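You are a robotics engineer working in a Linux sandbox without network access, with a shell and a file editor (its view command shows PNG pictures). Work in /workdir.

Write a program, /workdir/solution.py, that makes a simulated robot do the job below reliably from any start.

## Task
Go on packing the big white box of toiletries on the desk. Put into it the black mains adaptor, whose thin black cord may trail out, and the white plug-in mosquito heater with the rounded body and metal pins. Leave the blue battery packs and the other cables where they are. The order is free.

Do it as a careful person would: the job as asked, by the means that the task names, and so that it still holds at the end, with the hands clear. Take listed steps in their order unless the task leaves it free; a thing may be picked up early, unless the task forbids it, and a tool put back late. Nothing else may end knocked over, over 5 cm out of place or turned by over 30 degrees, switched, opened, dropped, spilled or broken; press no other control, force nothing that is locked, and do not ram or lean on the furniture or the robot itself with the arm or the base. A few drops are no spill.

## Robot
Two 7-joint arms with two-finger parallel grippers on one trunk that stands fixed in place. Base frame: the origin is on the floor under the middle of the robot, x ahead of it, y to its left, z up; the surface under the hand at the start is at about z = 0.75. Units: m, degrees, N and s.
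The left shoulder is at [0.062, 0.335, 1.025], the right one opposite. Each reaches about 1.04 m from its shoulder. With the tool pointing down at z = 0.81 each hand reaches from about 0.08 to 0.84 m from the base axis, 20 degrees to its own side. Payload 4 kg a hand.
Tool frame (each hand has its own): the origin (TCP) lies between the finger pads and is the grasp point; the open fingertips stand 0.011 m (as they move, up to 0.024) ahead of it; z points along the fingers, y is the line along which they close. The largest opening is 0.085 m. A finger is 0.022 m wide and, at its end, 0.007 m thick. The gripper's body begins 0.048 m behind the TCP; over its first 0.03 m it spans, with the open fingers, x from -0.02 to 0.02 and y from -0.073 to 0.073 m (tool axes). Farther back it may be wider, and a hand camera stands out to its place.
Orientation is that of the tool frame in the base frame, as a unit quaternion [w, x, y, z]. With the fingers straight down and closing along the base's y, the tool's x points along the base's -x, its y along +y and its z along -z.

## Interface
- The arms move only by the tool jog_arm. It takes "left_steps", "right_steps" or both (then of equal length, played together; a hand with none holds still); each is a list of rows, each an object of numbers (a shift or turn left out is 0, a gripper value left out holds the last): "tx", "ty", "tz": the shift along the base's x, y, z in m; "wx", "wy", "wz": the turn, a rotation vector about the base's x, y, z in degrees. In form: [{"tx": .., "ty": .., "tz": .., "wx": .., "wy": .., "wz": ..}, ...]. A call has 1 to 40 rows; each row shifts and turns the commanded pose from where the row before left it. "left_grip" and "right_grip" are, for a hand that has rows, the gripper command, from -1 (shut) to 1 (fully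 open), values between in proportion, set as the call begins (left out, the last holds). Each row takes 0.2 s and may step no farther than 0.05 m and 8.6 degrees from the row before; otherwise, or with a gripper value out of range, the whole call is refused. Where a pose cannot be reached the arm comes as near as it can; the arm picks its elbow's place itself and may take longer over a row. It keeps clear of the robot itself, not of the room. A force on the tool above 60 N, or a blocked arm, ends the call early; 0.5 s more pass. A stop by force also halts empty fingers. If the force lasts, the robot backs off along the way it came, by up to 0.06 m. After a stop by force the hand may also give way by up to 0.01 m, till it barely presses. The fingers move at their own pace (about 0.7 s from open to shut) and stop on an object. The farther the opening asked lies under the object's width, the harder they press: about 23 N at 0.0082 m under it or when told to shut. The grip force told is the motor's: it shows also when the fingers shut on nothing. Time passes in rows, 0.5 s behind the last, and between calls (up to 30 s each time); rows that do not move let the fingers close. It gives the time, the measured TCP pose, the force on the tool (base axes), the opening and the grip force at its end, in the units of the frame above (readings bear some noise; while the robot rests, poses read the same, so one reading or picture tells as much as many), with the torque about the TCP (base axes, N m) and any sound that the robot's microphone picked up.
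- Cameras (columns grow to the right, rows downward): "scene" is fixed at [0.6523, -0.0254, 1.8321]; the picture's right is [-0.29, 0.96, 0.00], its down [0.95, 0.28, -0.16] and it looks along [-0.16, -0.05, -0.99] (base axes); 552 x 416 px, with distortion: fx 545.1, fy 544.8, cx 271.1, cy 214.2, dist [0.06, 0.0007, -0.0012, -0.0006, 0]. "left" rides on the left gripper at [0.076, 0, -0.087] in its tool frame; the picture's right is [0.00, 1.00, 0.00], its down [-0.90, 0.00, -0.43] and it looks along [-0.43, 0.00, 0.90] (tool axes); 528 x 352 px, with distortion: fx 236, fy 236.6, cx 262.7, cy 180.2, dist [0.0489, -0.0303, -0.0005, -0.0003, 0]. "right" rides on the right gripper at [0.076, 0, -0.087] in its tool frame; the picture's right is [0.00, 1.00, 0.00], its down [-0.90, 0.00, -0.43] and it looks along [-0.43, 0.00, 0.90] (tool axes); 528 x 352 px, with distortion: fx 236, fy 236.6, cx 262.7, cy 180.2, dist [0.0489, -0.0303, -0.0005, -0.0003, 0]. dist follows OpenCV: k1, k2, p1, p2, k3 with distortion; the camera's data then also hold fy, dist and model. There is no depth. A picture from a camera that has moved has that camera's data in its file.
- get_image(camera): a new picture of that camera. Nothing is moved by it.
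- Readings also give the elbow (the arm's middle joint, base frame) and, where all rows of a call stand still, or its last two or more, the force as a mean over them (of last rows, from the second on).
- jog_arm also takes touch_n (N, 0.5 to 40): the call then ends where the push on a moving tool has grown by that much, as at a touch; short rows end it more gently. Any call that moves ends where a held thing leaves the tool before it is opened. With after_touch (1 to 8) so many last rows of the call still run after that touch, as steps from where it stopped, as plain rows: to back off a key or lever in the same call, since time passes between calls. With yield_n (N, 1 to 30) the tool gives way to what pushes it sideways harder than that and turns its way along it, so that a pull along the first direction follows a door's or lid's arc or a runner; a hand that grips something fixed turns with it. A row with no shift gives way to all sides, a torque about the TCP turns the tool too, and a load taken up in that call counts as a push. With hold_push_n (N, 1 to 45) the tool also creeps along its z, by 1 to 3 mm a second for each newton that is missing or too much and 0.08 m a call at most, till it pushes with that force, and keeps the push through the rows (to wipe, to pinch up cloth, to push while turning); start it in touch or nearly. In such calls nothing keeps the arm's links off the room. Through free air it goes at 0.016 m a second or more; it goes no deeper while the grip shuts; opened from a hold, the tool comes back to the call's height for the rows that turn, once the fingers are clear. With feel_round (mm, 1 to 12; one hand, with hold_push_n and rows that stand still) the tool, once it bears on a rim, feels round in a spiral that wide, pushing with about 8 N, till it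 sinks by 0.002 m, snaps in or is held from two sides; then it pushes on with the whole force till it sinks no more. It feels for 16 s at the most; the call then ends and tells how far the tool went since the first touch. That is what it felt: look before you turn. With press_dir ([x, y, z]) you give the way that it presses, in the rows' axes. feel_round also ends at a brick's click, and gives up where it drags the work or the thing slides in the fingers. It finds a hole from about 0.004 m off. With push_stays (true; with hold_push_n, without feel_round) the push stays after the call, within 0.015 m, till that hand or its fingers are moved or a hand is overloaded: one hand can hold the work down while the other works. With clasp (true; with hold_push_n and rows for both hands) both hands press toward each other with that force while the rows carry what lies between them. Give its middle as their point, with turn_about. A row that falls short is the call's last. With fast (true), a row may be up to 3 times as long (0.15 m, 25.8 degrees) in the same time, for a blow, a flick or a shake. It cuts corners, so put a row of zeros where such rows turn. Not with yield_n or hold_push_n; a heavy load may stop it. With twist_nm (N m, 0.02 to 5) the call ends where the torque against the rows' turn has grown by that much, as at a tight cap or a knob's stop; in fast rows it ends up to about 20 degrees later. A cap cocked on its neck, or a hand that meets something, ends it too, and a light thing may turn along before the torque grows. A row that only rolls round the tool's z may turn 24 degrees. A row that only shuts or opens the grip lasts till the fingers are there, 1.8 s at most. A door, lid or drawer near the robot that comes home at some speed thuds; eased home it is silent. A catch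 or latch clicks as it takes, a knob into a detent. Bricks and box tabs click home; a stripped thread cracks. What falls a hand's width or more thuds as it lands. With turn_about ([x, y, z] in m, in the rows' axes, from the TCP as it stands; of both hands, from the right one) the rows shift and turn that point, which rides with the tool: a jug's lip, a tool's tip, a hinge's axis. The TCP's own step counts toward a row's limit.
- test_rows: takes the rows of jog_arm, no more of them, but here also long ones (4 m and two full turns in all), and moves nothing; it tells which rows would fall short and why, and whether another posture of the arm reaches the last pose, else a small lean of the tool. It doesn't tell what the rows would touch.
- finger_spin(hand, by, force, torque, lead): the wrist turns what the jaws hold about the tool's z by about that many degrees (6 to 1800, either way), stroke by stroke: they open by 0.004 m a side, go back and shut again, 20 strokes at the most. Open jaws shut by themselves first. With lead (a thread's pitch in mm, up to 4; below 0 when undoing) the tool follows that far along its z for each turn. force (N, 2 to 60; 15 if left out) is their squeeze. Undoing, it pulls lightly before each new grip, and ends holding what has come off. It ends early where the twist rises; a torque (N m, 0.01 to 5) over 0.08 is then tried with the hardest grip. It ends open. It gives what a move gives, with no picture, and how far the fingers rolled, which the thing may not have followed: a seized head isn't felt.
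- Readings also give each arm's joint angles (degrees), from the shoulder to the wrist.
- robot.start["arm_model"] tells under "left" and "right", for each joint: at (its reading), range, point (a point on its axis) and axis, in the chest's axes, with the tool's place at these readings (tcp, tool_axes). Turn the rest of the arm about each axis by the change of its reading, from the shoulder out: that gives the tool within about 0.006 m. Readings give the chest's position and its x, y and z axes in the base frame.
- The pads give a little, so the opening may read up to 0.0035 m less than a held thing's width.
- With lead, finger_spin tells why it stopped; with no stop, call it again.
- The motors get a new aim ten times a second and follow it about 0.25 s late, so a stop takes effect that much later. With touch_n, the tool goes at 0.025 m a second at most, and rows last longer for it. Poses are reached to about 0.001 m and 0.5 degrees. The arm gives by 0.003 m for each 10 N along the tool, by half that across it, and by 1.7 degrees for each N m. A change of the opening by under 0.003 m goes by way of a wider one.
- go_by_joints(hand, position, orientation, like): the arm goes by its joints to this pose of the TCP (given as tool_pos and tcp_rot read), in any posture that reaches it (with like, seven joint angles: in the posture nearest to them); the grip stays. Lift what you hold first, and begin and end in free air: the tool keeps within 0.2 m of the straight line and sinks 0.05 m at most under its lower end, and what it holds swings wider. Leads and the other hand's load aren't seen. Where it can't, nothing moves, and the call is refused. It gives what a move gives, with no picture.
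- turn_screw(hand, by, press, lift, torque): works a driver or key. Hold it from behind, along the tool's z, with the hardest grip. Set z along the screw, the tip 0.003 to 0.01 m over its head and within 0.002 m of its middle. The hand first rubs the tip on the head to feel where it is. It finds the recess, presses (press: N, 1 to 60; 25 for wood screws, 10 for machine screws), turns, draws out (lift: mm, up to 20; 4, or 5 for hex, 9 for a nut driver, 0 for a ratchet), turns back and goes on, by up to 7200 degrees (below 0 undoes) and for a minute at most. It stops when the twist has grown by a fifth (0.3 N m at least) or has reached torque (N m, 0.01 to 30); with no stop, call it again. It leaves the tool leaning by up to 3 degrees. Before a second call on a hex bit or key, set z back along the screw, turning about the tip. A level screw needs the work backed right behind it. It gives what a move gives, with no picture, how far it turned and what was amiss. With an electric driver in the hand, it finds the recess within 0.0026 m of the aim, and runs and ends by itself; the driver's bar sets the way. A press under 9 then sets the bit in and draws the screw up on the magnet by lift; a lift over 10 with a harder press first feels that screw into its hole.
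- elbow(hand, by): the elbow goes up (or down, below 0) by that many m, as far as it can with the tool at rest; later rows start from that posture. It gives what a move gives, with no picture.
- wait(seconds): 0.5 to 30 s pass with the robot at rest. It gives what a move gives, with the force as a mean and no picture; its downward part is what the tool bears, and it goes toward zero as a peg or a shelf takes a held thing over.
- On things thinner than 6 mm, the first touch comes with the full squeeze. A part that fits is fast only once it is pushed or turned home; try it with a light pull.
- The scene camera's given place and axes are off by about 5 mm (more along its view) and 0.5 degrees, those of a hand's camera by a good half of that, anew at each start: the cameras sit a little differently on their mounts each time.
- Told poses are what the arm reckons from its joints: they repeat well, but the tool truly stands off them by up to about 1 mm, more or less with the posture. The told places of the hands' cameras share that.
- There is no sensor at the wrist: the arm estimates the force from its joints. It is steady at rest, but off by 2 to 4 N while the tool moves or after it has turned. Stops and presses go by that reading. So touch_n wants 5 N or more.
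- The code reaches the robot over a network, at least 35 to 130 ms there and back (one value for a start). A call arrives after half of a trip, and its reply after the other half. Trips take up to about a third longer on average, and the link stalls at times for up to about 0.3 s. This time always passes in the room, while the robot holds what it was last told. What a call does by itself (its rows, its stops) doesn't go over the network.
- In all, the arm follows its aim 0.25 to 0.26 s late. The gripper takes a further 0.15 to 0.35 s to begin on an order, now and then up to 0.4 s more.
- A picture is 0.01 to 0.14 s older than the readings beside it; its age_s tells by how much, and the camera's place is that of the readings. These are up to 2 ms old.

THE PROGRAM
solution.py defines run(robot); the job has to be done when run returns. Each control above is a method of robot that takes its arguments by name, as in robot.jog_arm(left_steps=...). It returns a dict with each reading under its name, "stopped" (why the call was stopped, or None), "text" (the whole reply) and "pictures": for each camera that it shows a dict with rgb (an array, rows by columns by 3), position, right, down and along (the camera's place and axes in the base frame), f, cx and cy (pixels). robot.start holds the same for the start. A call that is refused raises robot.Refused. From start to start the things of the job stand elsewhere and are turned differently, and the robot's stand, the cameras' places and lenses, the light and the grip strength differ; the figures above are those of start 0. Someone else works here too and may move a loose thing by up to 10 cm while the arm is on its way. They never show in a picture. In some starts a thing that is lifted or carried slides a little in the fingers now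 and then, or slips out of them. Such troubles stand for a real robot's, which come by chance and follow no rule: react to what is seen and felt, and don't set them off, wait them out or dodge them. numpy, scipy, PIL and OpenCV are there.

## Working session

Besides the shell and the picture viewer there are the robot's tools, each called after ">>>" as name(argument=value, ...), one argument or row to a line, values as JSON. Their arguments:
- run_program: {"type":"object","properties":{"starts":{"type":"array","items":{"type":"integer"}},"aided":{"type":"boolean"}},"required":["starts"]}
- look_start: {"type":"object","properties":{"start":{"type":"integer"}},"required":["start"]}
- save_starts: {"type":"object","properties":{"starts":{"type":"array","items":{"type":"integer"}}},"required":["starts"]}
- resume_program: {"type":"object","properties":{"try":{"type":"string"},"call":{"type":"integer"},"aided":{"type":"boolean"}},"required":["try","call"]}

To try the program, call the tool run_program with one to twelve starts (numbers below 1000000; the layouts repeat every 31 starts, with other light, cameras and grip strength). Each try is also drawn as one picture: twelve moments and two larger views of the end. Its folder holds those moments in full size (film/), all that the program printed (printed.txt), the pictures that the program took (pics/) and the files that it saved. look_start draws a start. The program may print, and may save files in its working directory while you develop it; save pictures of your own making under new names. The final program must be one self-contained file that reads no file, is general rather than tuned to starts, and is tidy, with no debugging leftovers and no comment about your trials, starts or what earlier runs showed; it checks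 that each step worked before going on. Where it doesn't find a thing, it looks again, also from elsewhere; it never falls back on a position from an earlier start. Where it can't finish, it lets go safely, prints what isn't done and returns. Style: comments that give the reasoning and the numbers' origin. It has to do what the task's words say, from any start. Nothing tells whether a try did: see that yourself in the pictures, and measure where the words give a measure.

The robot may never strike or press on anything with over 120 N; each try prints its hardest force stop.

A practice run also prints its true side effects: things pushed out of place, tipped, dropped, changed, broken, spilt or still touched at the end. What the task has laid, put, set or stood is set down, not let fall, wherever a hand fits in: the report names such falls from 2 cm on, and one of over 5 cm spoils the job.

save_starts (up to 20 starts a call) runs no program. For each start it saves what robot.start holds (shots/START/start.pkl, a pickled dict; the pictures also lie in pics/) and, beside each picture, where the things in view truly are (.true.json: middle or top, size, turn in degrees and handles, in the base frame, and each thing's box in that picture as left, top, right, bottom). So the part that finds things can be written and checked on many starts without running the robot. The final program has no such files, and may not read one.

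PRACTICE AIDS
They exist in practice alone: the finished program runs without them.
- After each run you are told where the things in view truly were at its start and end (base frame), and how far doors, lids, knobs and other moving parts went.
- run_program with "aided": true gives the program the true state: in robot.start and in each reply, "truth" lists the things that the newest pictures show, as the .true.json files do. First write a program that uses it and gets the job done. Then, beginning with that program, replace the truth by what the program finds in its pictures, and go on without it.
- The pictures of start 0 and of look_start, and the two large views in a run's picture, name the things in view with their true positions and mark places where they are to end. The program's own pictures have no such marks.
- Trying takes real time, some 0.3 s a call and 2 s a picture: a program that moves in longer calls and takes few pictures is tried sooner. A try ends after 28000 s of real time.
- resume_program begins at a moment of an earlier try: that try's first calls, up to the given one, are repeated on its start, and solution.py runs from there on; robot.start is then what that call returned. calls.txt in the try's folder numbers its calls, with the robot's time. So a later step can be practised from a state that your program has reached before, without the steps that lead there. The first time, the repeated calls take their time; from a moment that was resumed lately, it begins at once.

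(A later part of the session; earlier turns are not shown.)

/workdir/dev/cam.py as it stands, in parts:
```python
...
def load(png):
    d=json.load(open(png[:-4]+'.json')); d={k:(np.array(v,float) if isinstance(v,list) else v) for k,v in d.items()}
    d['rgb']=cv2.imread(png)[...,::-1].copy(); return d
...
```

```bash
cd /workdir; cat src/2_see.py; cat dev/stereo0.py; cat dev/lib0.py; cat dev/cam.py; cat dev/tsee.py
```

```text
# ---------------------------------------------------------------- seeing

def ramp(value, zero, one):
    return np.clip((value - zero) / (one - zero), 0, 1)


def blur(image, sigma):
    return cv2.GaussianBlur(image.astype(np.float32), (0, 0), sigma)


class View:
    """A picture, what its colours mean, and which of its pixels the robot does not cover."""

    def __init__(self, camera, picture, readings):
        self.picture = picture
        self.eye = np.array(picture["position"], float)
        self.axes = np.array([picture["right"], picture["down"], picture["along"]], float).T
        self.free = np.ones(picture["rgb"].shape[:2], np.uint8)
        for hand in SIDE:
            self.cover_arm(readings, hand, own=hand == camera)

        # Ratios of the channels do not depend on shadows; the 10 keeps the grain of dark
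        # pixels down. The wood has a yellowness of 0.5 to 0.85 and, in the lamp's sheen,
        # still 0.2; white and black things have the camera's colour cast, within 0.1 of zero.
        red, green, blue = np.moveaxis(np.log(blur(picture["rgb"], 0.7) + 10), -1, 0)
        self.light = np.log(picture["rgb"].astype(np.float32).mean(-1) + 10)
        self.lilac = (red + blue) / 2 - green
        self.yellow = (red + green) / 2 - blue
        self.wood = ramp(self.yellow, 0.12, 0.30)
        wooden = (self.free > 0) & (self.yellow > 0.35)
        self.wood_light = np.median(self.light[wooden] if wooden.any() else self.light)

    def pixels(self, points, distort=True):
        """Where points appear; far outside the picture for those beside or behind the camera."""
        p = self.picture
        local = (points - self.eye) @ self.axes
        depth = np.maximum(local[..., 2], 0.004)
        x, y = local[..., 0] / depth, local[..., 1] / depth
        if distort:
            k1, k2, p1, p2, k3 = p.get("dist", np.zeros(5))
            r2 = np.minimum(x * x + y * y, 2.0)    # the lens model holds only within the picture
            gain = 1 + r2 * (k1 + r2 * (k2 + r2 * k3))
            x, y = (x * gain + 2 * p1 * x * y + p2 * (r2 + 2 * x * x),
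                    y * gain + 2 * p2 * x * y + p1 * (r2 + 2 * y * y))
        pixels = np.stack([p["cx"] + p["f"] * x, p["cy"] + p.get("fy", p["f"]) * y], -1)
        return np.clip(pixels, -20000, 20000).astype(np.float32)

    def cover(self, points):
        """Take the outline of a convex body out of the picture."""
        if ((points - self.eye) @ self.axes[:, 2]).min() > 0:
            outline = cv2.convexHull(np.round(self.pixels(points, distort=False)).astype(np.int32))
            cv2.fillConvexPoly(self.free, outline, 0)
            cv2.polylines(self.free, [outline], True, 0, 9)

    def cover_arm(self, readings, hand, own):
        position, axes = tool_pose(readings, hand)
        blocks = hand_blocks(readings[hand + "_width"]) + ([] if own else CAMERA_BLOCKS)
        for block in blocks:
            self.cover(position + np.array(list(product(*block))) @ axes.T)
        if not own:
            joints = [position - 0.2 * axes[:, 2], position - WRIST * axes[:, 2],
                      np.array(readings[hand + "_elbow"], float)]
            ball = 0.062 * np.vstack([np.eye(3), -np.eye(3), 0.58 * np.array(list(product((-1, 1), repeat=3)))])
            for a, b in zip(joints, joints[1:]):
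                self.cover(np.vstack([a + ball, b + ball]))

    def read(self, points, *images):
        """Whether the points (a 2-D array of them) are in sight, and the images' values there."""
        where = self.pixels(points)
        seen = cv2.remap(self.free, where, None, cv2.INTER_NEAREST) > 0
        return (seen,) + tuple(cv2.remap(i.astype(np.float32), where, None, cv2.INTER_LINEAR,
                                         borderMode=cv2.BORDER_REPLICATE) for i in images)

    def at_rim_height(self, points):
        """Where the lines of sight to the points pass the height of the box's rim."""
        share = (RIM_Z - points[..., 2:]) / (self.eye[2] - points[..., 2:])
        return (points + share * (self.eye - points))[..., :2]


def correlate(image, weights):
    return cv2.filter2D(image.astype(np.float32), -1, (weights / weights.sum()).astype(np.float32),
                        borderType=cv2.BORDER_REPLICATE)


def rim_evidence(view, poses):
    """For rows of (x, y, yaw, scale): how well the picture shows a rim there, 0 to 1. The rim
    is a thin line, lighter than the wall within, and mostly has wood outside of it."""
    half, along = BOX_HALF - WALL / 2, np.linspace(-0.95, 0.95, 20)
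    points, normals = [], []
    for normal in np.array([(1, 0), (-1, 0), (0, 1), (0, -1)]):
        points.append((normal + along[:, None] * normal[::-1]) * half)
        normals.append(np.tile(normal, (len(along), 1)))
    points, normals = np.concatenate(points), np.concatenate(normals)
    turns = np.moveaxis(turn2(poses[:, 2]), -1, 0).transpose(0, 2, 1)
    light, samples = blur(view.light, 0.6), []
    for offset in (-0.005, 0.0, 0.005):
        xy = poses[:, None, :2] + (points + offset * normals) @ turns * poses[:, 3, None, None]
        samples.append(view.read(at_height(xy, RIM_Z), light, view.wood))
    (seen_in, inner, wood_in), (_, on, wood_on), (seen_out, outer, wood_out) = samples
    line = ramp(on - np.maximum(inner, outer), -0.03, 0.25) * (1 - 0.5 * wood_on)
    evidence = 0.6 * line * (1 - wood_in) + 0.4 * np.maximum(wood_out - wood_in, 0)
    seen = seen_in & seen_out
    # With under a third of the rim in sight, the missing part counts against the pose.
    return (evidence * seen).sum(1) / np.maximum(seen.sum(1), len(points) / 3)


def fit_box(view, guess, within):
    """The box's pose near a guess, and by how much the camera is higher than it is told."""
    best = np.array([*guess.xy, guess.yaw, 1.0])
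    for reach, step, yaws, scales in ((within, 0.003, np.arange(-4.5, 5, 1.5), [0]),
                                      (0.004, 0.001, np.arange(-1.2, 1.3, 0.4), [-0.015, 0, 0.015]),
                                      (0.001, 0.0005, [-0.2, 0, 0.2], np.arange(-0.012, 0.013, 0.003))):
        shifts = np.array([(x, y, a, s) for x, y in grid((reach, reach), step).reshape(-1, 2)
                           for a in yaws for s in scales])
        poses = best + shifts
        scores = rim_evidence(view, poses)
        # Where the picture leaves a direction open, the pose stays with the guess.
        index = np.argmax(scores - 1.0 * np.linalg.norm(poses[:, :2] - guess.xy, axis=1))
        best = poses[index]
    return Box(best[:2], best[2], scores[index]), (view.eye[2] - RIM_Z) * (1 / best[3] - 1)


def search_box(view):
    """The best pose of the box anywhere on the desk."""
    step, fine = 0.006, 0.002
    xy = grid(np.add(WORK_HALF, 0.05), fine) + WORK_CENTRE
    seen, light, wood = view.read(at_height(xy, RIM_Z), blur(view.light, 0.6), view.wood)
    line = ramp(cv2.morphologyEx(light, cv2.MORPH_TOPHAT, np.ones((5, 5))), 0.03, 0.2) * seen
    line = cv2.dilate(line.astype(np.float32), np.ones((5, 5)))[1::3, 1::3]
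    wood, xy = blur(np.where(seen, wood, 0.5), 1)[1::3, 1::3], xy[1::3, 1::3]
    guesses = []
    for yaw in np.arange(0, 180, 4.0):
        distance = box_distance(Box(np.zeros(2), yaw, 0), grid((0.21, 0.21), step))
        score = (correlate(line, np.abs(distance) < 0.004) - correlate(wood, distance < 0)
                 + correlate(wood, (distance > 0.003) & (distance < 0.02)))
        index = np.unravel_index(np.argmax(score), score.shape)
        guesses.append(Box(xy[index], yaw, score[index]))
    return fit_box(view, max(guesses, key=lambda b: b.score), 0.021)[0]


def part_distance(parts, xy, corner=0.004):
    """Distance from the union of rounded rectangles (x from, x to, half width)."""
    distances = []
    for x0, x1, half in parts:
        over = np.abs(xy - [(x0 + x1) / 2, 0]) - [(x1 - x0) / 2 - corner, half - corner]
        distances.append(np.linalg.norm(np.maximum(over, 0), axis=-1) + np.minimum(over.max(-1), 0) - corner)
    return np.min(distances, axis=0)


def desk_map(view, kind, box, centre, half, step):
    """A patch of the desk from above: its points, how much each looks like the thing, and how
    much like anything but the desk. What cannot be seen counts a little for both."""
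    xy = grid(half, step) + centre
    points = at_height(xy, OUTLINE_Z)
    seen, light, wood, yellow, lilac = view.read(points, view.light, view.wood, view.yellow, blur(view.lilac, 2))
    if box is not None:    # what is in or behind the box does not count
        passing = view.at_rim_height(points)
        for share in np.linspace(-0.2, 1, 13):
            seen &= box_distance(box, xy + share * (passing - xy)) > 0.003
    # The sheen pales the wood, so a thing's want of yellow is judged against the wood round it.
    window = np.ones((int(0.065 / step) | 1,) * 2)
    around = cv2.morphologyEx(blur(np.where(seen, yellow, 0.6), 0.002 / step), cv2.MORPH_CLOSE, window)
    neutral = ramp(yellow / np.maximum(around, 0.2), 0.65, 0.35)
    # The adaptor has about a third of the wood's brightness, the heater even in shadow as much
    # as the wood. Neither is blue (the battery packs), and the heater is not lilac (the pouch).
    dark = ramp(light - view.wood_light, -0.10, -0.40)
    like = neutral * ramp(yellow, -0.55, -0.35) * (dark if kind.dark else (1 - dark) * ramp(lilac, 0.08, 0.05))
    other = np.maximum(0.5 * neutral, dark * (1 - wood))
    return xy, np.where(seen, like, 0.3), np.where(seen, np.maximum(like, other), 0.3)


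def match_thing(view, kind, box, centre, half, step, yaws, shun=()):
    """Slide the thing's outline over the desk: it has to be filled, with desk all round it."""
    edge = int(round(0.07 / step))
    xy, like, other = desk_map(view, kind, box, centre, np.add(half, edge * step), step)
    around = grid((edge * step,) * 2, step)
    radius = np.linalg.norm(around, axis=-1)
    penalty = 0.5 * correlate(other, (radius > 0.055) & (radius < 0.07))
    for place in shun:
        penalty += np.linalg.norm(xy - place, axis=-1) < 0.04
    around, best = grid((0.056, 0.056), step), None
    for lie, yaw in product(kind.lies, yaws):
        distance = part_distance(lie.body, around @ turn2(yaw), 0.004 if kind.dark else 0.011)
        score = (correlate(like, ramp(distance, 0, -step) * np.where(distance > -0.007, 1, 0.5))
                 - correlate(other, ramp(distance, 0, step) * ramp(distance, 0.009, 0.007)))
        score = (score - penalty - lie.doubt)[edge:-edge, edge:-edge]
        index = np.unravel_index(np.argmax(score), score.shape)
        if best is None or score[index] > best.score:
            best = Thing(kind, lie, xy[edge:-edge, edge:-edge][index], yaw, float(score[index]))
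    return best


def find_thing(view, kind, box, centre, half, shun=()):
    """The best match for the thing within a rectangle of the desk, away from the places to shun."""
    period = 180 if kind.dark else 360    # the adaptor's outline is alike at both ends
    rough = match_thing(view, kind, box, centre, half, 0.003, np.arange(0, period, 15.0), shun)
    yaws = rough.yaw + np.concatenate([np.arange(-12, 13, 2.0) + flip for flip in range(0, period, 180)])
    thing = match_thing(view, kind, box, rough.xy, (0.014, 0.014), 0.001, yaws, shun)
    if kind.dark:    # the tail is the end at which the cord's dark sleeve comes out
        xy, like, _ = desk_map(view, kind, box, thing.xy, (0.07, 0.07), 0.001)
        x, y = np.moveaxis(into(thing, xy), -1, 0)
        sleeve = (np.abs(np.abs(x) - thing.lie.body[0][1] - 0.008) < 0.004) & (np.abs(y) < 0.006)
        if like[sleeve & (x < 0)].mean() > like[sleeve & (x > 0)].mean():
            thing = thing._replace(yaw=thing.yaw + 180)
    return thing._replace(yaw=wrap(thing.yaw))


import sys,pickle,time; sys.path.insert(0,'/workdir/dev')
from cam import *
def sgm(C,P1,P2):
    S=np.zeros_like(C)
    for ax in (0,1):
        A=np.moveaxis(C,ax,0); T=np.moveaxis(S,ax,0)
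        for order in (range(len(A)),range(len(A)-1,-1,-1)):
            L=None
            for i in order:
                if L is None: L=A[i].copy()
                else:
                    m=L.min(-1,keepdims=True); n=np.minimum(L,m+P2)
                    n[:,1:]=np.minimum(n[:,1:],L[:,:-1]+P1); n[:,:-1]=np.minimum(n[:,:-1],L[:,1:]+P1)
                    L=A[i]+n-m
                T[i]+=L
    return S
def run(pics,b,P1=0.1,P2=1.0):
    a=np.radians(b['yaw']); u=np.array([np.cos(a),np.sin(a),0]); v=np.array([-np.sin(a),np.cos(a),0]); c=np.array([*b['centre'][:2],0.75])
    res=0.0015
    U,V=np.meshgrid(np.arange(-0.147,0.147,res),-np.arange(-0.110,0.110,res))
    hs=np.arange(0.001,0.075,0.002)
    feats=[]
    for p in pics:
        g=np.log(p['rgb'].astype(np.float32).mean(-1)+12)
        f=cv2.GaussianBlur(g,(0,0),0.7)-cv2.GaussianBlur(g,(0,0),3.0)
        f=np.tanh(f/0.06)
        m=np.ones(g.shape,np.float32)
        cv2.fillPoly(m,[np.array([(0,352),(0,280),(90,268),(160,212),(184,214),(186,250),(150,325),(378,325),(340,250),(342,214),(368,212),(436,268),(528,280),(528,352)])],0)
        feats.append(np.dstack([f,m]))
    C=[];cols=[]
    for h in hs:
        P=c+U[...,None]*u+V[...,None]*v+[0,0,h]
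        S=[];W=[]
        for p,f in zip(pics,feats):
            uv=project(p,P).astype(np.float32); s=cv2.remap(f,uv[...,0],uv[...,1],cv2.INTER_LINEAR)
            t=(0.875-P[...,2])/(p['position'][2]-P[...,2]); Q=P+(p['position']-P)*t[...,None]-c
            ok=(abs(Q@u)<0.147)&(abs(Q@v)<0.110)&(s[...,1]>0.99)
            S.append(s[...,0]);W.append(ok)
        S=np.array(S);W=np.array(W,np.float32);n=W.sum(0);mu=(S*W).sum(0)/np.maximum(n,1)
        var=(abs(S-mu)*W).sum(0)/np.maximum(n-1,1); ok=(n>=2).astype(np.float32)
        k=lambda x:cv2.GaussianBlur(x,(0,0),1.3)
        C.append((k(var*ok)+0.15*0.1)/(k(ok)+0.1))
    C=np.dstack(C).astype(np.float32)
    S=sgm(C,P1,P2); i=S.argmin(-1); H=hs[i]; R=np.take_along_axis(C,i[...,None],-1)[...,0]
    P=c+U[...,None]*u+V[...,None]*v; P[...,2]+=H
    uv=project(pics[1],P).astype(np.float32); im=cv2.remap(pics[1]['rgb'],uv[...,0],uv[...,1],cv2.INTER_LINEAR)
    f=cv2.GaussianBlur(im.astype(np.float32),(0,0),2)+10; mag=np.log(f[...,0]*f[...,2]/f[...,1]**2)/2; mag-=np.median(mag)
    col=lambda x,lo,hi:cv2.applyColorMap(np.clip((x-lo)/(hi-lo)*255,0,255).astype(np.uint8),cv2.COLORMAP_TURBO)
    return np.hstack([np.clip(im[...,::-1]*1.4,0,255).astype(np.uint8),col(H,0,0.06),col(R,0,0.5),col(mag,-0.03,0.07)])
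if __name__=='__main__':
    rows=[]
    for s in (4,2,16):
        L=pickle.load(open(f'/workdir/runs/005_start{s}/log.pkl','rb')); b=truth(s)['big white box']
        for cam in ('left','right'):
            t=time.time(); rows.append(run([e['pic'] for e in L if e['tag']=='box' and e['cam']==cam],b,0.15,0.8)); print(time.time()-t)
    cv2.imwrite('/workdir/dev/a.png',cv2.resize(np.vstack(rows),None,fx=1.8,fy=1.8,interpolation=cv2.INTER_NEAREST))
import numpy as np, pickle, time
from scipy.spatial.transform import Rotation as Rot

def quat_to_R(q): return Rot.from_quat([q[1],q[2],q[3],q[0]]).as_matrix()
def R_to_quat(R):
    q=Rot.from_matrix(R).as_quat(); return [float(q[3]),float(q[0]),float(q[1]),float(q[2])]
DOWN=np.diag([-1.,1.,-1.])
def rz(a): return Rot.from_euler('z',a,degrees=True).as_matrix()
def ry(a): return Rot.from_euler('y',a,degrees=True).as_matrix()
def rx(a): return Rot.from_euler('x',a,degrees=True).as_matrix()
# pitch>0: camera side goes up
def ori(yaw,pitch=0,roll=0): return rz(yaw)@rx(roll)@ry(pitch)@DOWN
class H:
    def __init__(s,robot):
        s.robot=robot; s.r=robot.start; s.ang={'left':np.zeros(3),'right':np.zeros(3)}; s.log=[]
    def pose(s,h): return np.array(s.r[h+'_tool_pos']),quat_to_R(s.r[h+'_tcp_rot'])
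    def go(s,h,p,ang=None,step=0.04,**k):
        p0,R0=s.pose(h); a0=s.ang[h]; a1=a0 if ang is None else np.array(ang,float)
        p=np.array(p,float)
        n=max(1,int(np.ceil(max(np.linalg.norm(p-p0)/step,np.linalg.norm(a1-a0)/7.5))))
        rows=[];Rp=R0
        for i in range(1,n+1):
            R=ori(*(a0+(a1-a0)*i/n)); w=Rot.from_matrix(R@Rp.T).as_rotvec(degrees=True); Rp=R; d=(p-p0)/n
            rows.append(dict(tx=d[0],ty=d[1],tz=d[2],wx=w[0],wy=w[1],wz=w[2]))
        s.ang[h]=a1
        for i in range(0,n,40):
            r=s.robot.jog_arm(**{h+'_steps':rows[i:i+40]},**k); s.r=r
        print('go',h,np.round(p,3),a1,'->',r[h+'_tool_pos'],round(np.degrees(Rot.from_matrix(s.pose(h)[1]@ori(*a1).T).magnitude()),1),r['stopped'],r['time_s'],r[h+'_joint angles'],'F',r[h+'_force'],'w',r[h+'_width'],r[h+'_grip_force'])
        return r
    def grip(s,h,w):
        r=s.robot.jog_arm(**{h+'_steps':[{'tx':0}],h+'_grip':w/0.085*2-1}); s.r=r
        print('grip',h,w,r[h+'_width'],r[h+'_grip_force'],r['time_s'],r[h+'_force'],r['stopped'])
    def pic(s,c,tag=''):
        r=s.robot.get_image(camera=c); s.log.append(dict(tag=tag,cam=c,pic=r['pictures'][c],truth=r.get('truth'),state={k:v for k,v in s.r.items() if k not in('pictures','truth','text')}))
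        return r
    def save(s): pickle.dump(s.log,open('log.pkl','wb'))
import numpy as np, cv2
def project(pic,P):
    d=np.asarray(P,float)-pic['position']
    z=d@pic['along']; x=d@pic['right']/z; y=d@pic['down']/z
    k1,k2,p1,p2,k3=pic['dist']; r2=x*x+y*y; s=1+r2*(k1+r2*(k2+r2*k3))
    return np.stack([pic['cx']+pic['f']*(x*s+2*p1*x*y+p2*(r2+2*x*x)),pic['cy']+pic['fy']*(y*s+p1*(r2+2*y*y)+2*p2*x*y)],-1)
import json
def load(png):
    d=json.load(open(png[:-4]+'.json')); d={k:(np.array(v,float) if isinstance(v,list) else v) for k,v in d.items()}
    d['rgb']=cv2.imread(png)[...,::-1].copy(); return d
def boxview(pic,c,yaw,z=0.77,res=0.001,hx=0.13,hy=0.17):
    a=np.radians(yaw); u=np.array([np.cos(a),np.sin(a),0]); v=np.array([-np.sin(a),np.cos(a),0])
    U,V=np.meshgrid(np.arange(-hy,hy,res),np.arange(-hx,hx,res))
    P=np.array([c[0],c[1],z])+U[...,None]*u-V[...,None]*v
    uv=project(pic,P).astype(np.float32)
    return cv2.remap(pic['rgb'],uv[...,0],uv[...,1],cv2.INTER_CUBIC)
def truth(s):
    T={}
    for c in ['scene','left','right']:
        for t in json.load(open(f'/workdir/shots/{s}/pics/000_{c}.true.json'))['things']: T[t['name']]=t
    return T
import sys,pickle,time,glob; sys.path.insert(0,'/workdir/dev')
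from cam import truth
exec(''.join(open(f).read() for f in sorted(glob.glob('/workdir/src/[12]_*.py'))))
def tru(T):
    a=np.array(T['black mains adaptor']['centre'][:2]); h=np.array(T['white plug-in mosquito heater']['centre'][:2]); b=T['big white box']
    return a+[0.0025,0.009],h+[0,0.014],b
if __name__=='__main__':
  for s in list(range(30))+list(range(31,40)):
    d=pickle.load(open(f'/workdir/shots/{s}/start.pkl','rb')); a,h,b=tru(truth(s)); o=f'{s:2d}'
    t0=time.time()
    for c in sys.argv[1:]:
        v=View(c,d['pictures'][c],d); bx=search_box(v) if c=='scene' else Box(np.array(b['centre'][:2]),b['yaw'],0)
        if c=='scene': o+=' box %s %4.1f %.2f'%(np.round((bx.xy-b['centre'][:2])*1000).astype(int),wrap(bx.yaw-b['yaw'],180),bx.score)
        for k,p in((HEATER,h),(ADAPTOR,a)):
            t=find_thing(v,k,bx,WORK_CENTRE,WORK_HALF); t2=find_thing(v,k,bx,WORK_CENTRE,WORK_HALF,[t.xy]); o+=" (%.2f)"%t2.score; o+=' | %s %s %4.0f L%d %.2f'%(k.name[1],np.round((t.xy-p)*1000).astype(int),t.yaw,k.lies.index(t.lie),t.score)
    print(o,'%.1fs'%(time.time()-t0))
```

View /workdir/start0/pics/000_scene.png

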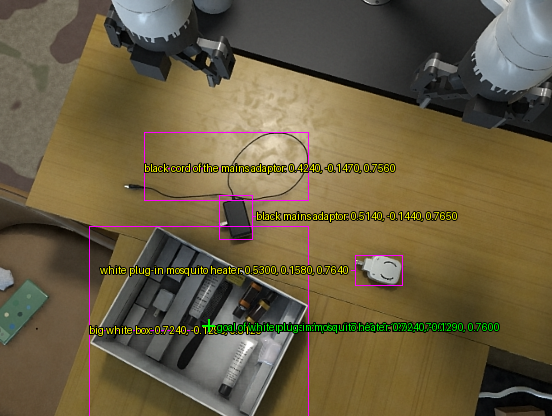

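```bash
cd /workdir; cat dev/showlog.py; cat dev/sheet.py; ls runs/005_start4 runs/005_start4/*; cat runs/005_start4/printed.txt | cut -c1-220 | head -80
```

```text
import pickle,sys,cv2,numpy as np
L=pickle.load(open(sys.argv[1]+'/log.pkl','rb'))
idx=[int(i) for i in sys.argv[4:]] or range(len(L))
cols=int(sys.argv[2]); sc=float(sys.argv[3])
ims=[]
for i in idx:
    e=L[i]; im=e['pic']['rgb'][...,::-1]
    f=sc*352/im.shape[0]; im=cv2.resize(im,None,fx=f,fy=f,interpolation=cv2.INTER_CUBIC if f>1 else cv2.INTER_AREA)
    t=np.zeros((int(round(352*sc)),int(round(528*sc)),3),np.uint8); t[:im.shape[0],:im.shape[1]]=im[:t.shape[0]]
    cv2.putText(t,f"{i} {e['cam']} {e['tag']}",(3,14),0,0.5,(0,0,255),1); ims.append(t)
while len(ims)%cols: ims.append(ims[0]*0)
cv2.imwrite('/workdir/dev/a.png',np.vstack([np.hstack(ims[i:i+cols]) for i in range(0,len(ims),cols)]))
import cv2,sys,numpy as np
def sheet(files,out,cols=3,scale=1):
    ims=[cv2.imread(f) for f in files]
    ims=[cv2.resize(i,None,fx=scale,fy=scale,interpolation=cv2.INTER_CUBIC) for i in ims]
    h=max(i.shape[0] for i in ims);w=max(i.shape[1] for i in ims)
    rows=(len(ims)+cols-1)//cols
    S=np.zeros((rows*h,cols*w,3),np.uint8)
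    for k,i in enumerate(ims):
        cv2.putText(i,files[k][-40:],(3,12),0,0.4,(0,0,255),1)
        S[k//cols*h:k//cols*h+i.shape[0],k%cols*w:k%cols*w+i.shape[1]]=i
    cv2.imwrite(out,S)
if __name__=='__main__':
    sheet(sys.argv[4:],sys.argv[1],int(sys.argv[2]),float(sys.argv[3]))
runs/005_start4/calls.txt
runs/005_start4/film.png
runs/005_start4/log.pkl
runs/005_start4/printed.txt
runs/005_start4/solution.py

runs/005_start4:
calls.txt
film
film.png
log.pkl
pics
printed.txt
solution.py

runs/005_start4/film:
00_0s.png
01_11s.png
02_23s.png
03_28s.png
04_32s.png
05_42s.png
06_54s.png
07_65s.png
08_73s.png
09_76s.png
10_86s.png
11_91s.png

runs/005_start4/pics:
000_left.json
000_left.png
000_right.json
000_right.png
000_scene.json
000_scene.png
005_left.json
005_left.png
007_left.json
007_left.png
010_left.json
010_left.png
012_left.json
012_left.png
015_left.json
015_left.png
017_left.json
017_left.png
019_left.json
019_left.png
022_left.json
022_left.png
024_left.json
024_left.png
028_left.json
028_left.png
029_scene.json
029_scene.png
031_left.json
031_left.png
032_scene.json
032_scene.png
034_left.json
034_left.png
041_left.json
041_left.png
043_left.json
043_left.png
046_left.json
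046_left.png
051_right.json
051_right.png
053_right.json
053_right.png
055_right.json
055_right.png
058_right.json
058_right.png
060_right.json
060_right.png
062_right.json
062_right.png
065_right.json
065_right.png
067_right.json
067_right.png
069_right.json
069_right.png
073_right.json
073_right.png
074_scene.json
074_scene.png
076_right.json
076_right.png
077_scene.json
077_scene.png
080_right.json
080_right.png
083_right.json
083_right.png
086_right.json
086_right.png
088_right.json
088_right.png
090_scene.json
090_scene.png
go right [ 0.42 -0.36  1.08] [0. 0. 0.] -> [0.4202, -0.3604, 1.0797] 0.2 None 2.0 [-45.3, 11.7, -49.2, 91.5, 9.0, 80.9, 175.1] F [-0.3, 1.5, 0.6] w 0.0851 0.1
go left [0.5  0.2  1.05] [120.  15.   0.] -> [0.4994, 0.1996, 1.0513] 0.3 None 6.0 [-16.8, 17.1, -33.7, 90.4, -1.5, 64.7, 45.5] F [-0.1, -2.9, 2.6] w 0.0851 0.1
go left [ 0.661 -0.053  0.969] [180.  25.   0.] -> [0.6619, -0.0525, 0.9688] 0.4 None 9.2 [38.0, 45.7, -2.5, 57.1, 20.6, 59.1, -47.1] F [-1.2, -2.5, 1.2] w 0.0851 0.0
go left [0.661 0.007 0.969] [180.  25.   0.] -> [0.6604, 0.0063, 0.9682] 0.3 None 11.0 [32.0, 40.3, -4.6, 67.9, 21.5, 52.7, -45.0] F [-1.1, -1.5, 2.5] w 0.0851 0.1
go left [0.661 0.067 0.969] [180.  25.   0.] -> [0.6606, 0.067, 0.9695] 0.4 None 12.2 [26.3, 36.0, -5.1, 75.8, 20.6, 47.9, -41.2] F [-0.1, -2.0, 2.3] w 0.0851 0.1
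go left [0.711 0.007 0.969] [180.  25.   0.] -> [0.7097, 0.0067, 0.9683] 0.5 None 13.4 [29.6, 46.9, -5.0, 54.9, 19.6, 58.7, -39.5] F [0.6, -1.5, 1.5] w 0.0851 0.1
go left [0.53  0.252 0.949] [90. 25.  0.] -> [0.5304, 0.253, 0.9498] 0.6 None 16.5 [-41.4, 43.2, -60.5, 90.9, 13.4, 60.0, 74.6] F [-1.0, -2.2, 0.5] w 0.0851 0.1
go left [0.51  0.252 0.839] [90. 25.  0.] -> [0.51, 0.2533, 0.8391] 0.6 None 18.5 [-38.7, 50.0, -53.2, 101.8, 19.5, 43.9, 73.9] F [-0.8, -3.3, 2.3] w 0.0851 0.1
go left [0.53  0.226 0.828] [90. 25.  0.] -> [0.5302, 0.2254, 0.8279] 0.4 None 19.5 [-33.8, 52.1, -51.5, 99.1, 19.8, 42.2, 71.6] F [-1.2, -2.6, 2.1] w 0.0851 0.1
go left [0.53  0.226 0.778] [90. 25.  0.] -> [0.5309, 0.2257, 0.7783] 0.1 None 22.9 [-31.9, 56.9, -47.9, 100.2, 22.8, 36.7, 72.1] F [-0.5, 1.1, 0.5] w 0.0851 0.0
grip left 0.0 0.0508 42.4 25.3 [-0.1, 0.7, 0.3] None
grip left 0.0368 0.0508 43.0 26.1 [-0.2, 0.6, 0.3] None
go left [0.53  0.226 0.94 ] [90. 25.  0.] -> [0.5302, 0.2258, 0.9406] 0.1 None 28.1 [-37.2, 42.9, -58.6, 92.0, 13.1, 57.4, 72.2] F [0.6, 0.8, 0.2] w 0.0504 41.3
go left [0.723 0.062 0.94 ] [178.  25.   0.] -> [0.7228, 0.0613, 0.9389] 0.2 None 31.4 [25.1, 44.9, -2.3, 64.5, 15.6, 48.4, -32.6] F [0.1, 0.9, 0.3] w 0.0504 41.4
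go left [0.723 0.062 0.83 ] [178.  25.   0.] -> [0.7231, 0.0613, 0.83] 0.2 None 36.6 [26.0, 52.1, -0.7, 71.3, 19.1, 35.1, -37.8] F [1.2, 0.1, 0.2] w 0.0504 41.7
lower [0.7229, 0.0611, 0.8095] None [-0.8, -0.2, -0.8] 39.2 0.0504
lower [0.7233, 0.0613, 0.7908] None [0.5, 0.7, 0.2] 41.8 0.0504
lower [0.7238, 0.0609, 0.7864] stopped in row 5 (left hand): the force on the tool changed by as much as was asked; the commanded pose now lies on the row's line, as far along as the tool got [-0.3, -1.4, 1.2] 43.5 0.050
time_s: 43.5
left_tool_pos: [0.7238, 0.0609, 0.7864]
left_tcp_rot: [0.002, 0.976, -0.018, 0.217]
left_force: [-0.3, -1.4, 1.2]
left_ft_torque: [0.16, -0.04, 0.15]
left_width: 0.0504
left_grip_force: 42.4
left_joint angles: [26.7, 55.8, 0.7, 72.3, 19.4, 30.3, -39.3]
left_elbow: [0.373, 0.1778, 1.2611]
right_tool_pos: [0.4201, -0.36, 1.0799]
right_tcp_rot: [-0.001, 0.001, 1.0, -0.002]
right_force: [-0.6, 0.6, -1.3]
right_ft_torque: [-0.16, -0.21, 0.23]
right_width: 0.0851
right_grip_force: 0.1
right_joint angles: [-45.0, 11.7, -49.0, 91.4, 9.1, 81.0, 175.0]
right_elbow: [0.1119, -0.392, 1.4381]
left joints allow a turn about the tool's z of: [240.0, -190.0]
chest position: [0.0, -0.0, 1.0248]
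chest axes: [[1.0, 0.0, 0.0], [0.0, 1.0, 0.0], [0.0, 0.0, 1.0]]
stopped in row 5 (left hand): the force on the tool changed by as much as was asked; the commanded pose now lies on the row's line, as far along as the tool got
[-0.7, -1.7, 0.1] [0.7229, 0.0613, 0.7866]
grip left 0.0624 0.0633 0.2 45.6 [-0.6, -1.4, -0.5] None
go left [0.723 0.062 0.94 ] [178.  25.   0.] -> [0.7227, 0.0618, 0.9401] 0.2 None 47.8 [24.8, 45.1, -3.0, 63.8, 16.1, 49.5, -32.6] F [-1.7, -1.8, -0.2] w 0.0633 0.0
go left [0.42 0.36 1.08] [150.  20.   0.] -> [0.4198, 0.3583, 1.0791] 0.6 None 50.5 [-27.9, -3.5, -9.7, 107.3, -17.6, 63.1, 54.1] F [-0.2, -2.4, 0.1] w 0.0633 0.0
go right [ 0.5  -0.2   1.05] [-120.   15.    0.] -> [0.5, -0.2006, 1.0487] 0.2 None 54.4 [-12.5, 16.2, -27.5, 91.0, -4.0, 64.2, 47.9] F [-1.0, 1.0, -1.9] w 0.0851 0.0
go right [0.711 0.007 0.969] [-180.   25.    0.] -> [0.7106, 0.0076, 0.9695] 0.3 None 56.8 [33.3, 47.7, 1.3, 52.7, 14.0, 59.1, -37.5] F [-1.7, 0.2, -3.4] w 0.0851 0.0
go right [0.661 0.067 0.969] [-180.   25.    0.] -> [0.6605, 0.0666, 0.9688] 0.2 None 58.0 [41.4, 46.8, 3.2, 54.8, 15.5, 59.8, -45.5] F [-0.7, 1.5, -1.7] w 0.0851 0.0
go right [0.661 0.007 0.969] [-180.   25.    0.] -> [0.6609, 0.0073, 0.9686] 0.4 None 59.0 [36.8, 41.2, 2.6, 65.9, 15.4, 53.0, -42.0] F [0.1, 3.0, -2.7] w 0.0851 0.1
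go right [ 0.661 -0.053  0.969] [-180.   25.    0.] -> [0.6604, -0.0531, 0.9692] 0.1 None 60.1 [31.6, 36.6, 2.2, 74.4, 14.9, 48.0, -38.2] F [-1.7, 2.0, -1.8] w 0.0851 0.1
go right [ 0.485 -0.108  0.949] [-155.   25.    0.] -> [0.486, -0.1064, 0.9492] 0.3 None 62.3 [19.8, 15.7, -11.0, 114.2, 11.8, 26.1, -14.3] F [-0.3, 2.5, -2.3] w 0.0851 0.1
go right [ 0.465 -0.108  0.839] [-155.   25.    0.] -> [0.4648, -0.108, 0.839] 0.4 None 64.3 [32.3, 26.8, 3.1, 126.7, 19.3, 1.6, -24.2] F [-1.3, 1.5, -3.9] w 0.0851 0.1
go right [ 0.496 -0.102  0.828] [-155.   25.    0.] -> [0.4954, -0.1028, 0.8279] 0.5 None 65.2 [28.9, 30.6, 0.8, 121.5, 20.0, 3.3, -22.6] F [-1.2, 1.9, -0.8] w 0.0851 0.1
go right [ 0.496 -0.102  0.778] [-155.   25.    0.] -> [0.496, -0.1031, 0.7781] 0.3 None 67.8 [32.2, 38.0, 5.7, 123.3, 18.7, -6.6, -22.9] F [2.7, 1.8, -2.4] w 0.0851 0.0
grip right 0.0 0.0444 40.5 70.0 [2.7, 2.1, 0.0] None
grip right 0.030400000000000003 0.0444 40.6 70.8 [2.2, 2.1, 0.1] None
go right [ 0.496 -0.102  0.94 ] [-155.   25.    0.] -> [0.4951, -0.1025, 0.9391] 0.1 None 72.8 [16.7, 18.0, -14.7, 113.6, 15.7, 24.7, -17.8] F [1.4, 0.7, -2.6] w 0.0444 39.9
go right [ 0.72  -0.033  0.94 ] [-182.   25.    0.] -> [0.7193, -0.0337, 0.9402] 0.4 None 75.5 [29.8, 47.0, 0.4, 59.9, 16.0, 52.6, -38.8] F [-0.1, -0.7, -3.1] w 0.0432 37.0
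go right [ 0.72  -0.033  0.83 ] [-182.   25.    0.] -> [0.7199, -0.034, 0.8294] 0.6 None 80.7 [30.3, 53.9, 2.3, 67.0, 16.6, 39.0, -42.2] F [0.9, 0.6, -0.7] w 0.0432 36.8
lower [0.7205, -0.0335, 0.8121] stopped in row 10 (right hand): the force on the tool changed by as much as was asked; the commanded pose now lies on the row's line, as far along as the tool got [-0.2, 0.0, 2.4] 83.7 0.0
time_s: 83.7
left_tool_pos: [0.4208, 0.3591, 1.0794]
left_tcp_rot: [0.047, 0.952, -0.253, 0.169]
left_force: [-0.4, -1.7, 1.5]
left_ft_torque: [0.23, 0.07, 0.1]
left_width: 0.0633
left_grip_force: 0.0
left_joint angles: [-27.8, -3.1, -9.7, 106.9, -17.3, 63.5, 53.8]
left_elbow: [0.0361, 0.324, 1.445]
right_tool_pos: [0.7205, -0.0335, 0.8121]
right_tcp_rot: [0.002, 0.977, -0.016, 0.215]
right_force: [-0.2, 0.0, 2.4]
right_ft_torque: [-0.08, 0.04, 0.11]
right_width: 0.0432
right_grip_force: 36.5
right_joint angles: [30.8, 55.2, 3.1, 67.8, 16.9, 36.6, -43.2]
right_elbow: [0.36, -0.157, 1.2649]
right joints allow a turn about the tool's z of: [180.0, -240.0]
chest position: [0.0, -0.0, 1.0248]
chest axes: [[1.0, 0.0, 0.0], [0.0, 1.0, 0.0], [0.0, 0.0, 1.0]]
stopped in row 10 (right hand): the force on the tool changed by as much as was asked; the commanded pose now lies on the row's line, as far along as the tool got
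[0.6, 0.3, 1.5] [0.7193, -0.0335, 0.8122]
```

```bash
cd /workdir; python3 -c "
import pickle
L=pickle.load(open('runs/005_start4/log.pkl','rb'))
print([(i,e['cam'],e['tag']) for i,e in enumerate(L)])"; python3 dev/showlog.py runs/005_start4 3 1 1 4 5 6 7 8 9 10 13 15 19 20 21 23 25
```

```text
[(0, 'left', 'box'), (1, 'left', 'box'), (2, 'left', 'box'), (3, 'left', 'box'), (4, 'left', 'above'), (5, 'left', 'near'), (6, 'left', 'pre'), (7, 'left', 'at'), (8, 'left', 'shut'), (9, 'left', 'lifted'), (10, 'scene', 'lifted'), (11, 'left', 'over'), (12, 'scene', 'over'), (13, 'left', 'in'), (14, 'left', 'down'), (15, 'left', 'open'), (16, 'left', 'after'), (17, 'right', 'box'), (18, 'right', 'box'), (19, 'right', 'box'), (20, 'right', 'box'), (21, 'right', 'above'), (22, 'right', 'near'), (23, 'right', 'pre'), (24, 'right', 'at'), (25, 'right', 'shut'), (26, 'right', 'lifted'), (27, 'scene', 'lifted'), (28, 'right', 'over'), (29, 'scene', 'over'), (30, 'right', 'in'), (31, 'right', 'down'), (32, 'right', 'open'), (33, 'right', 'after'), (34, 'scene', 'end')]
```

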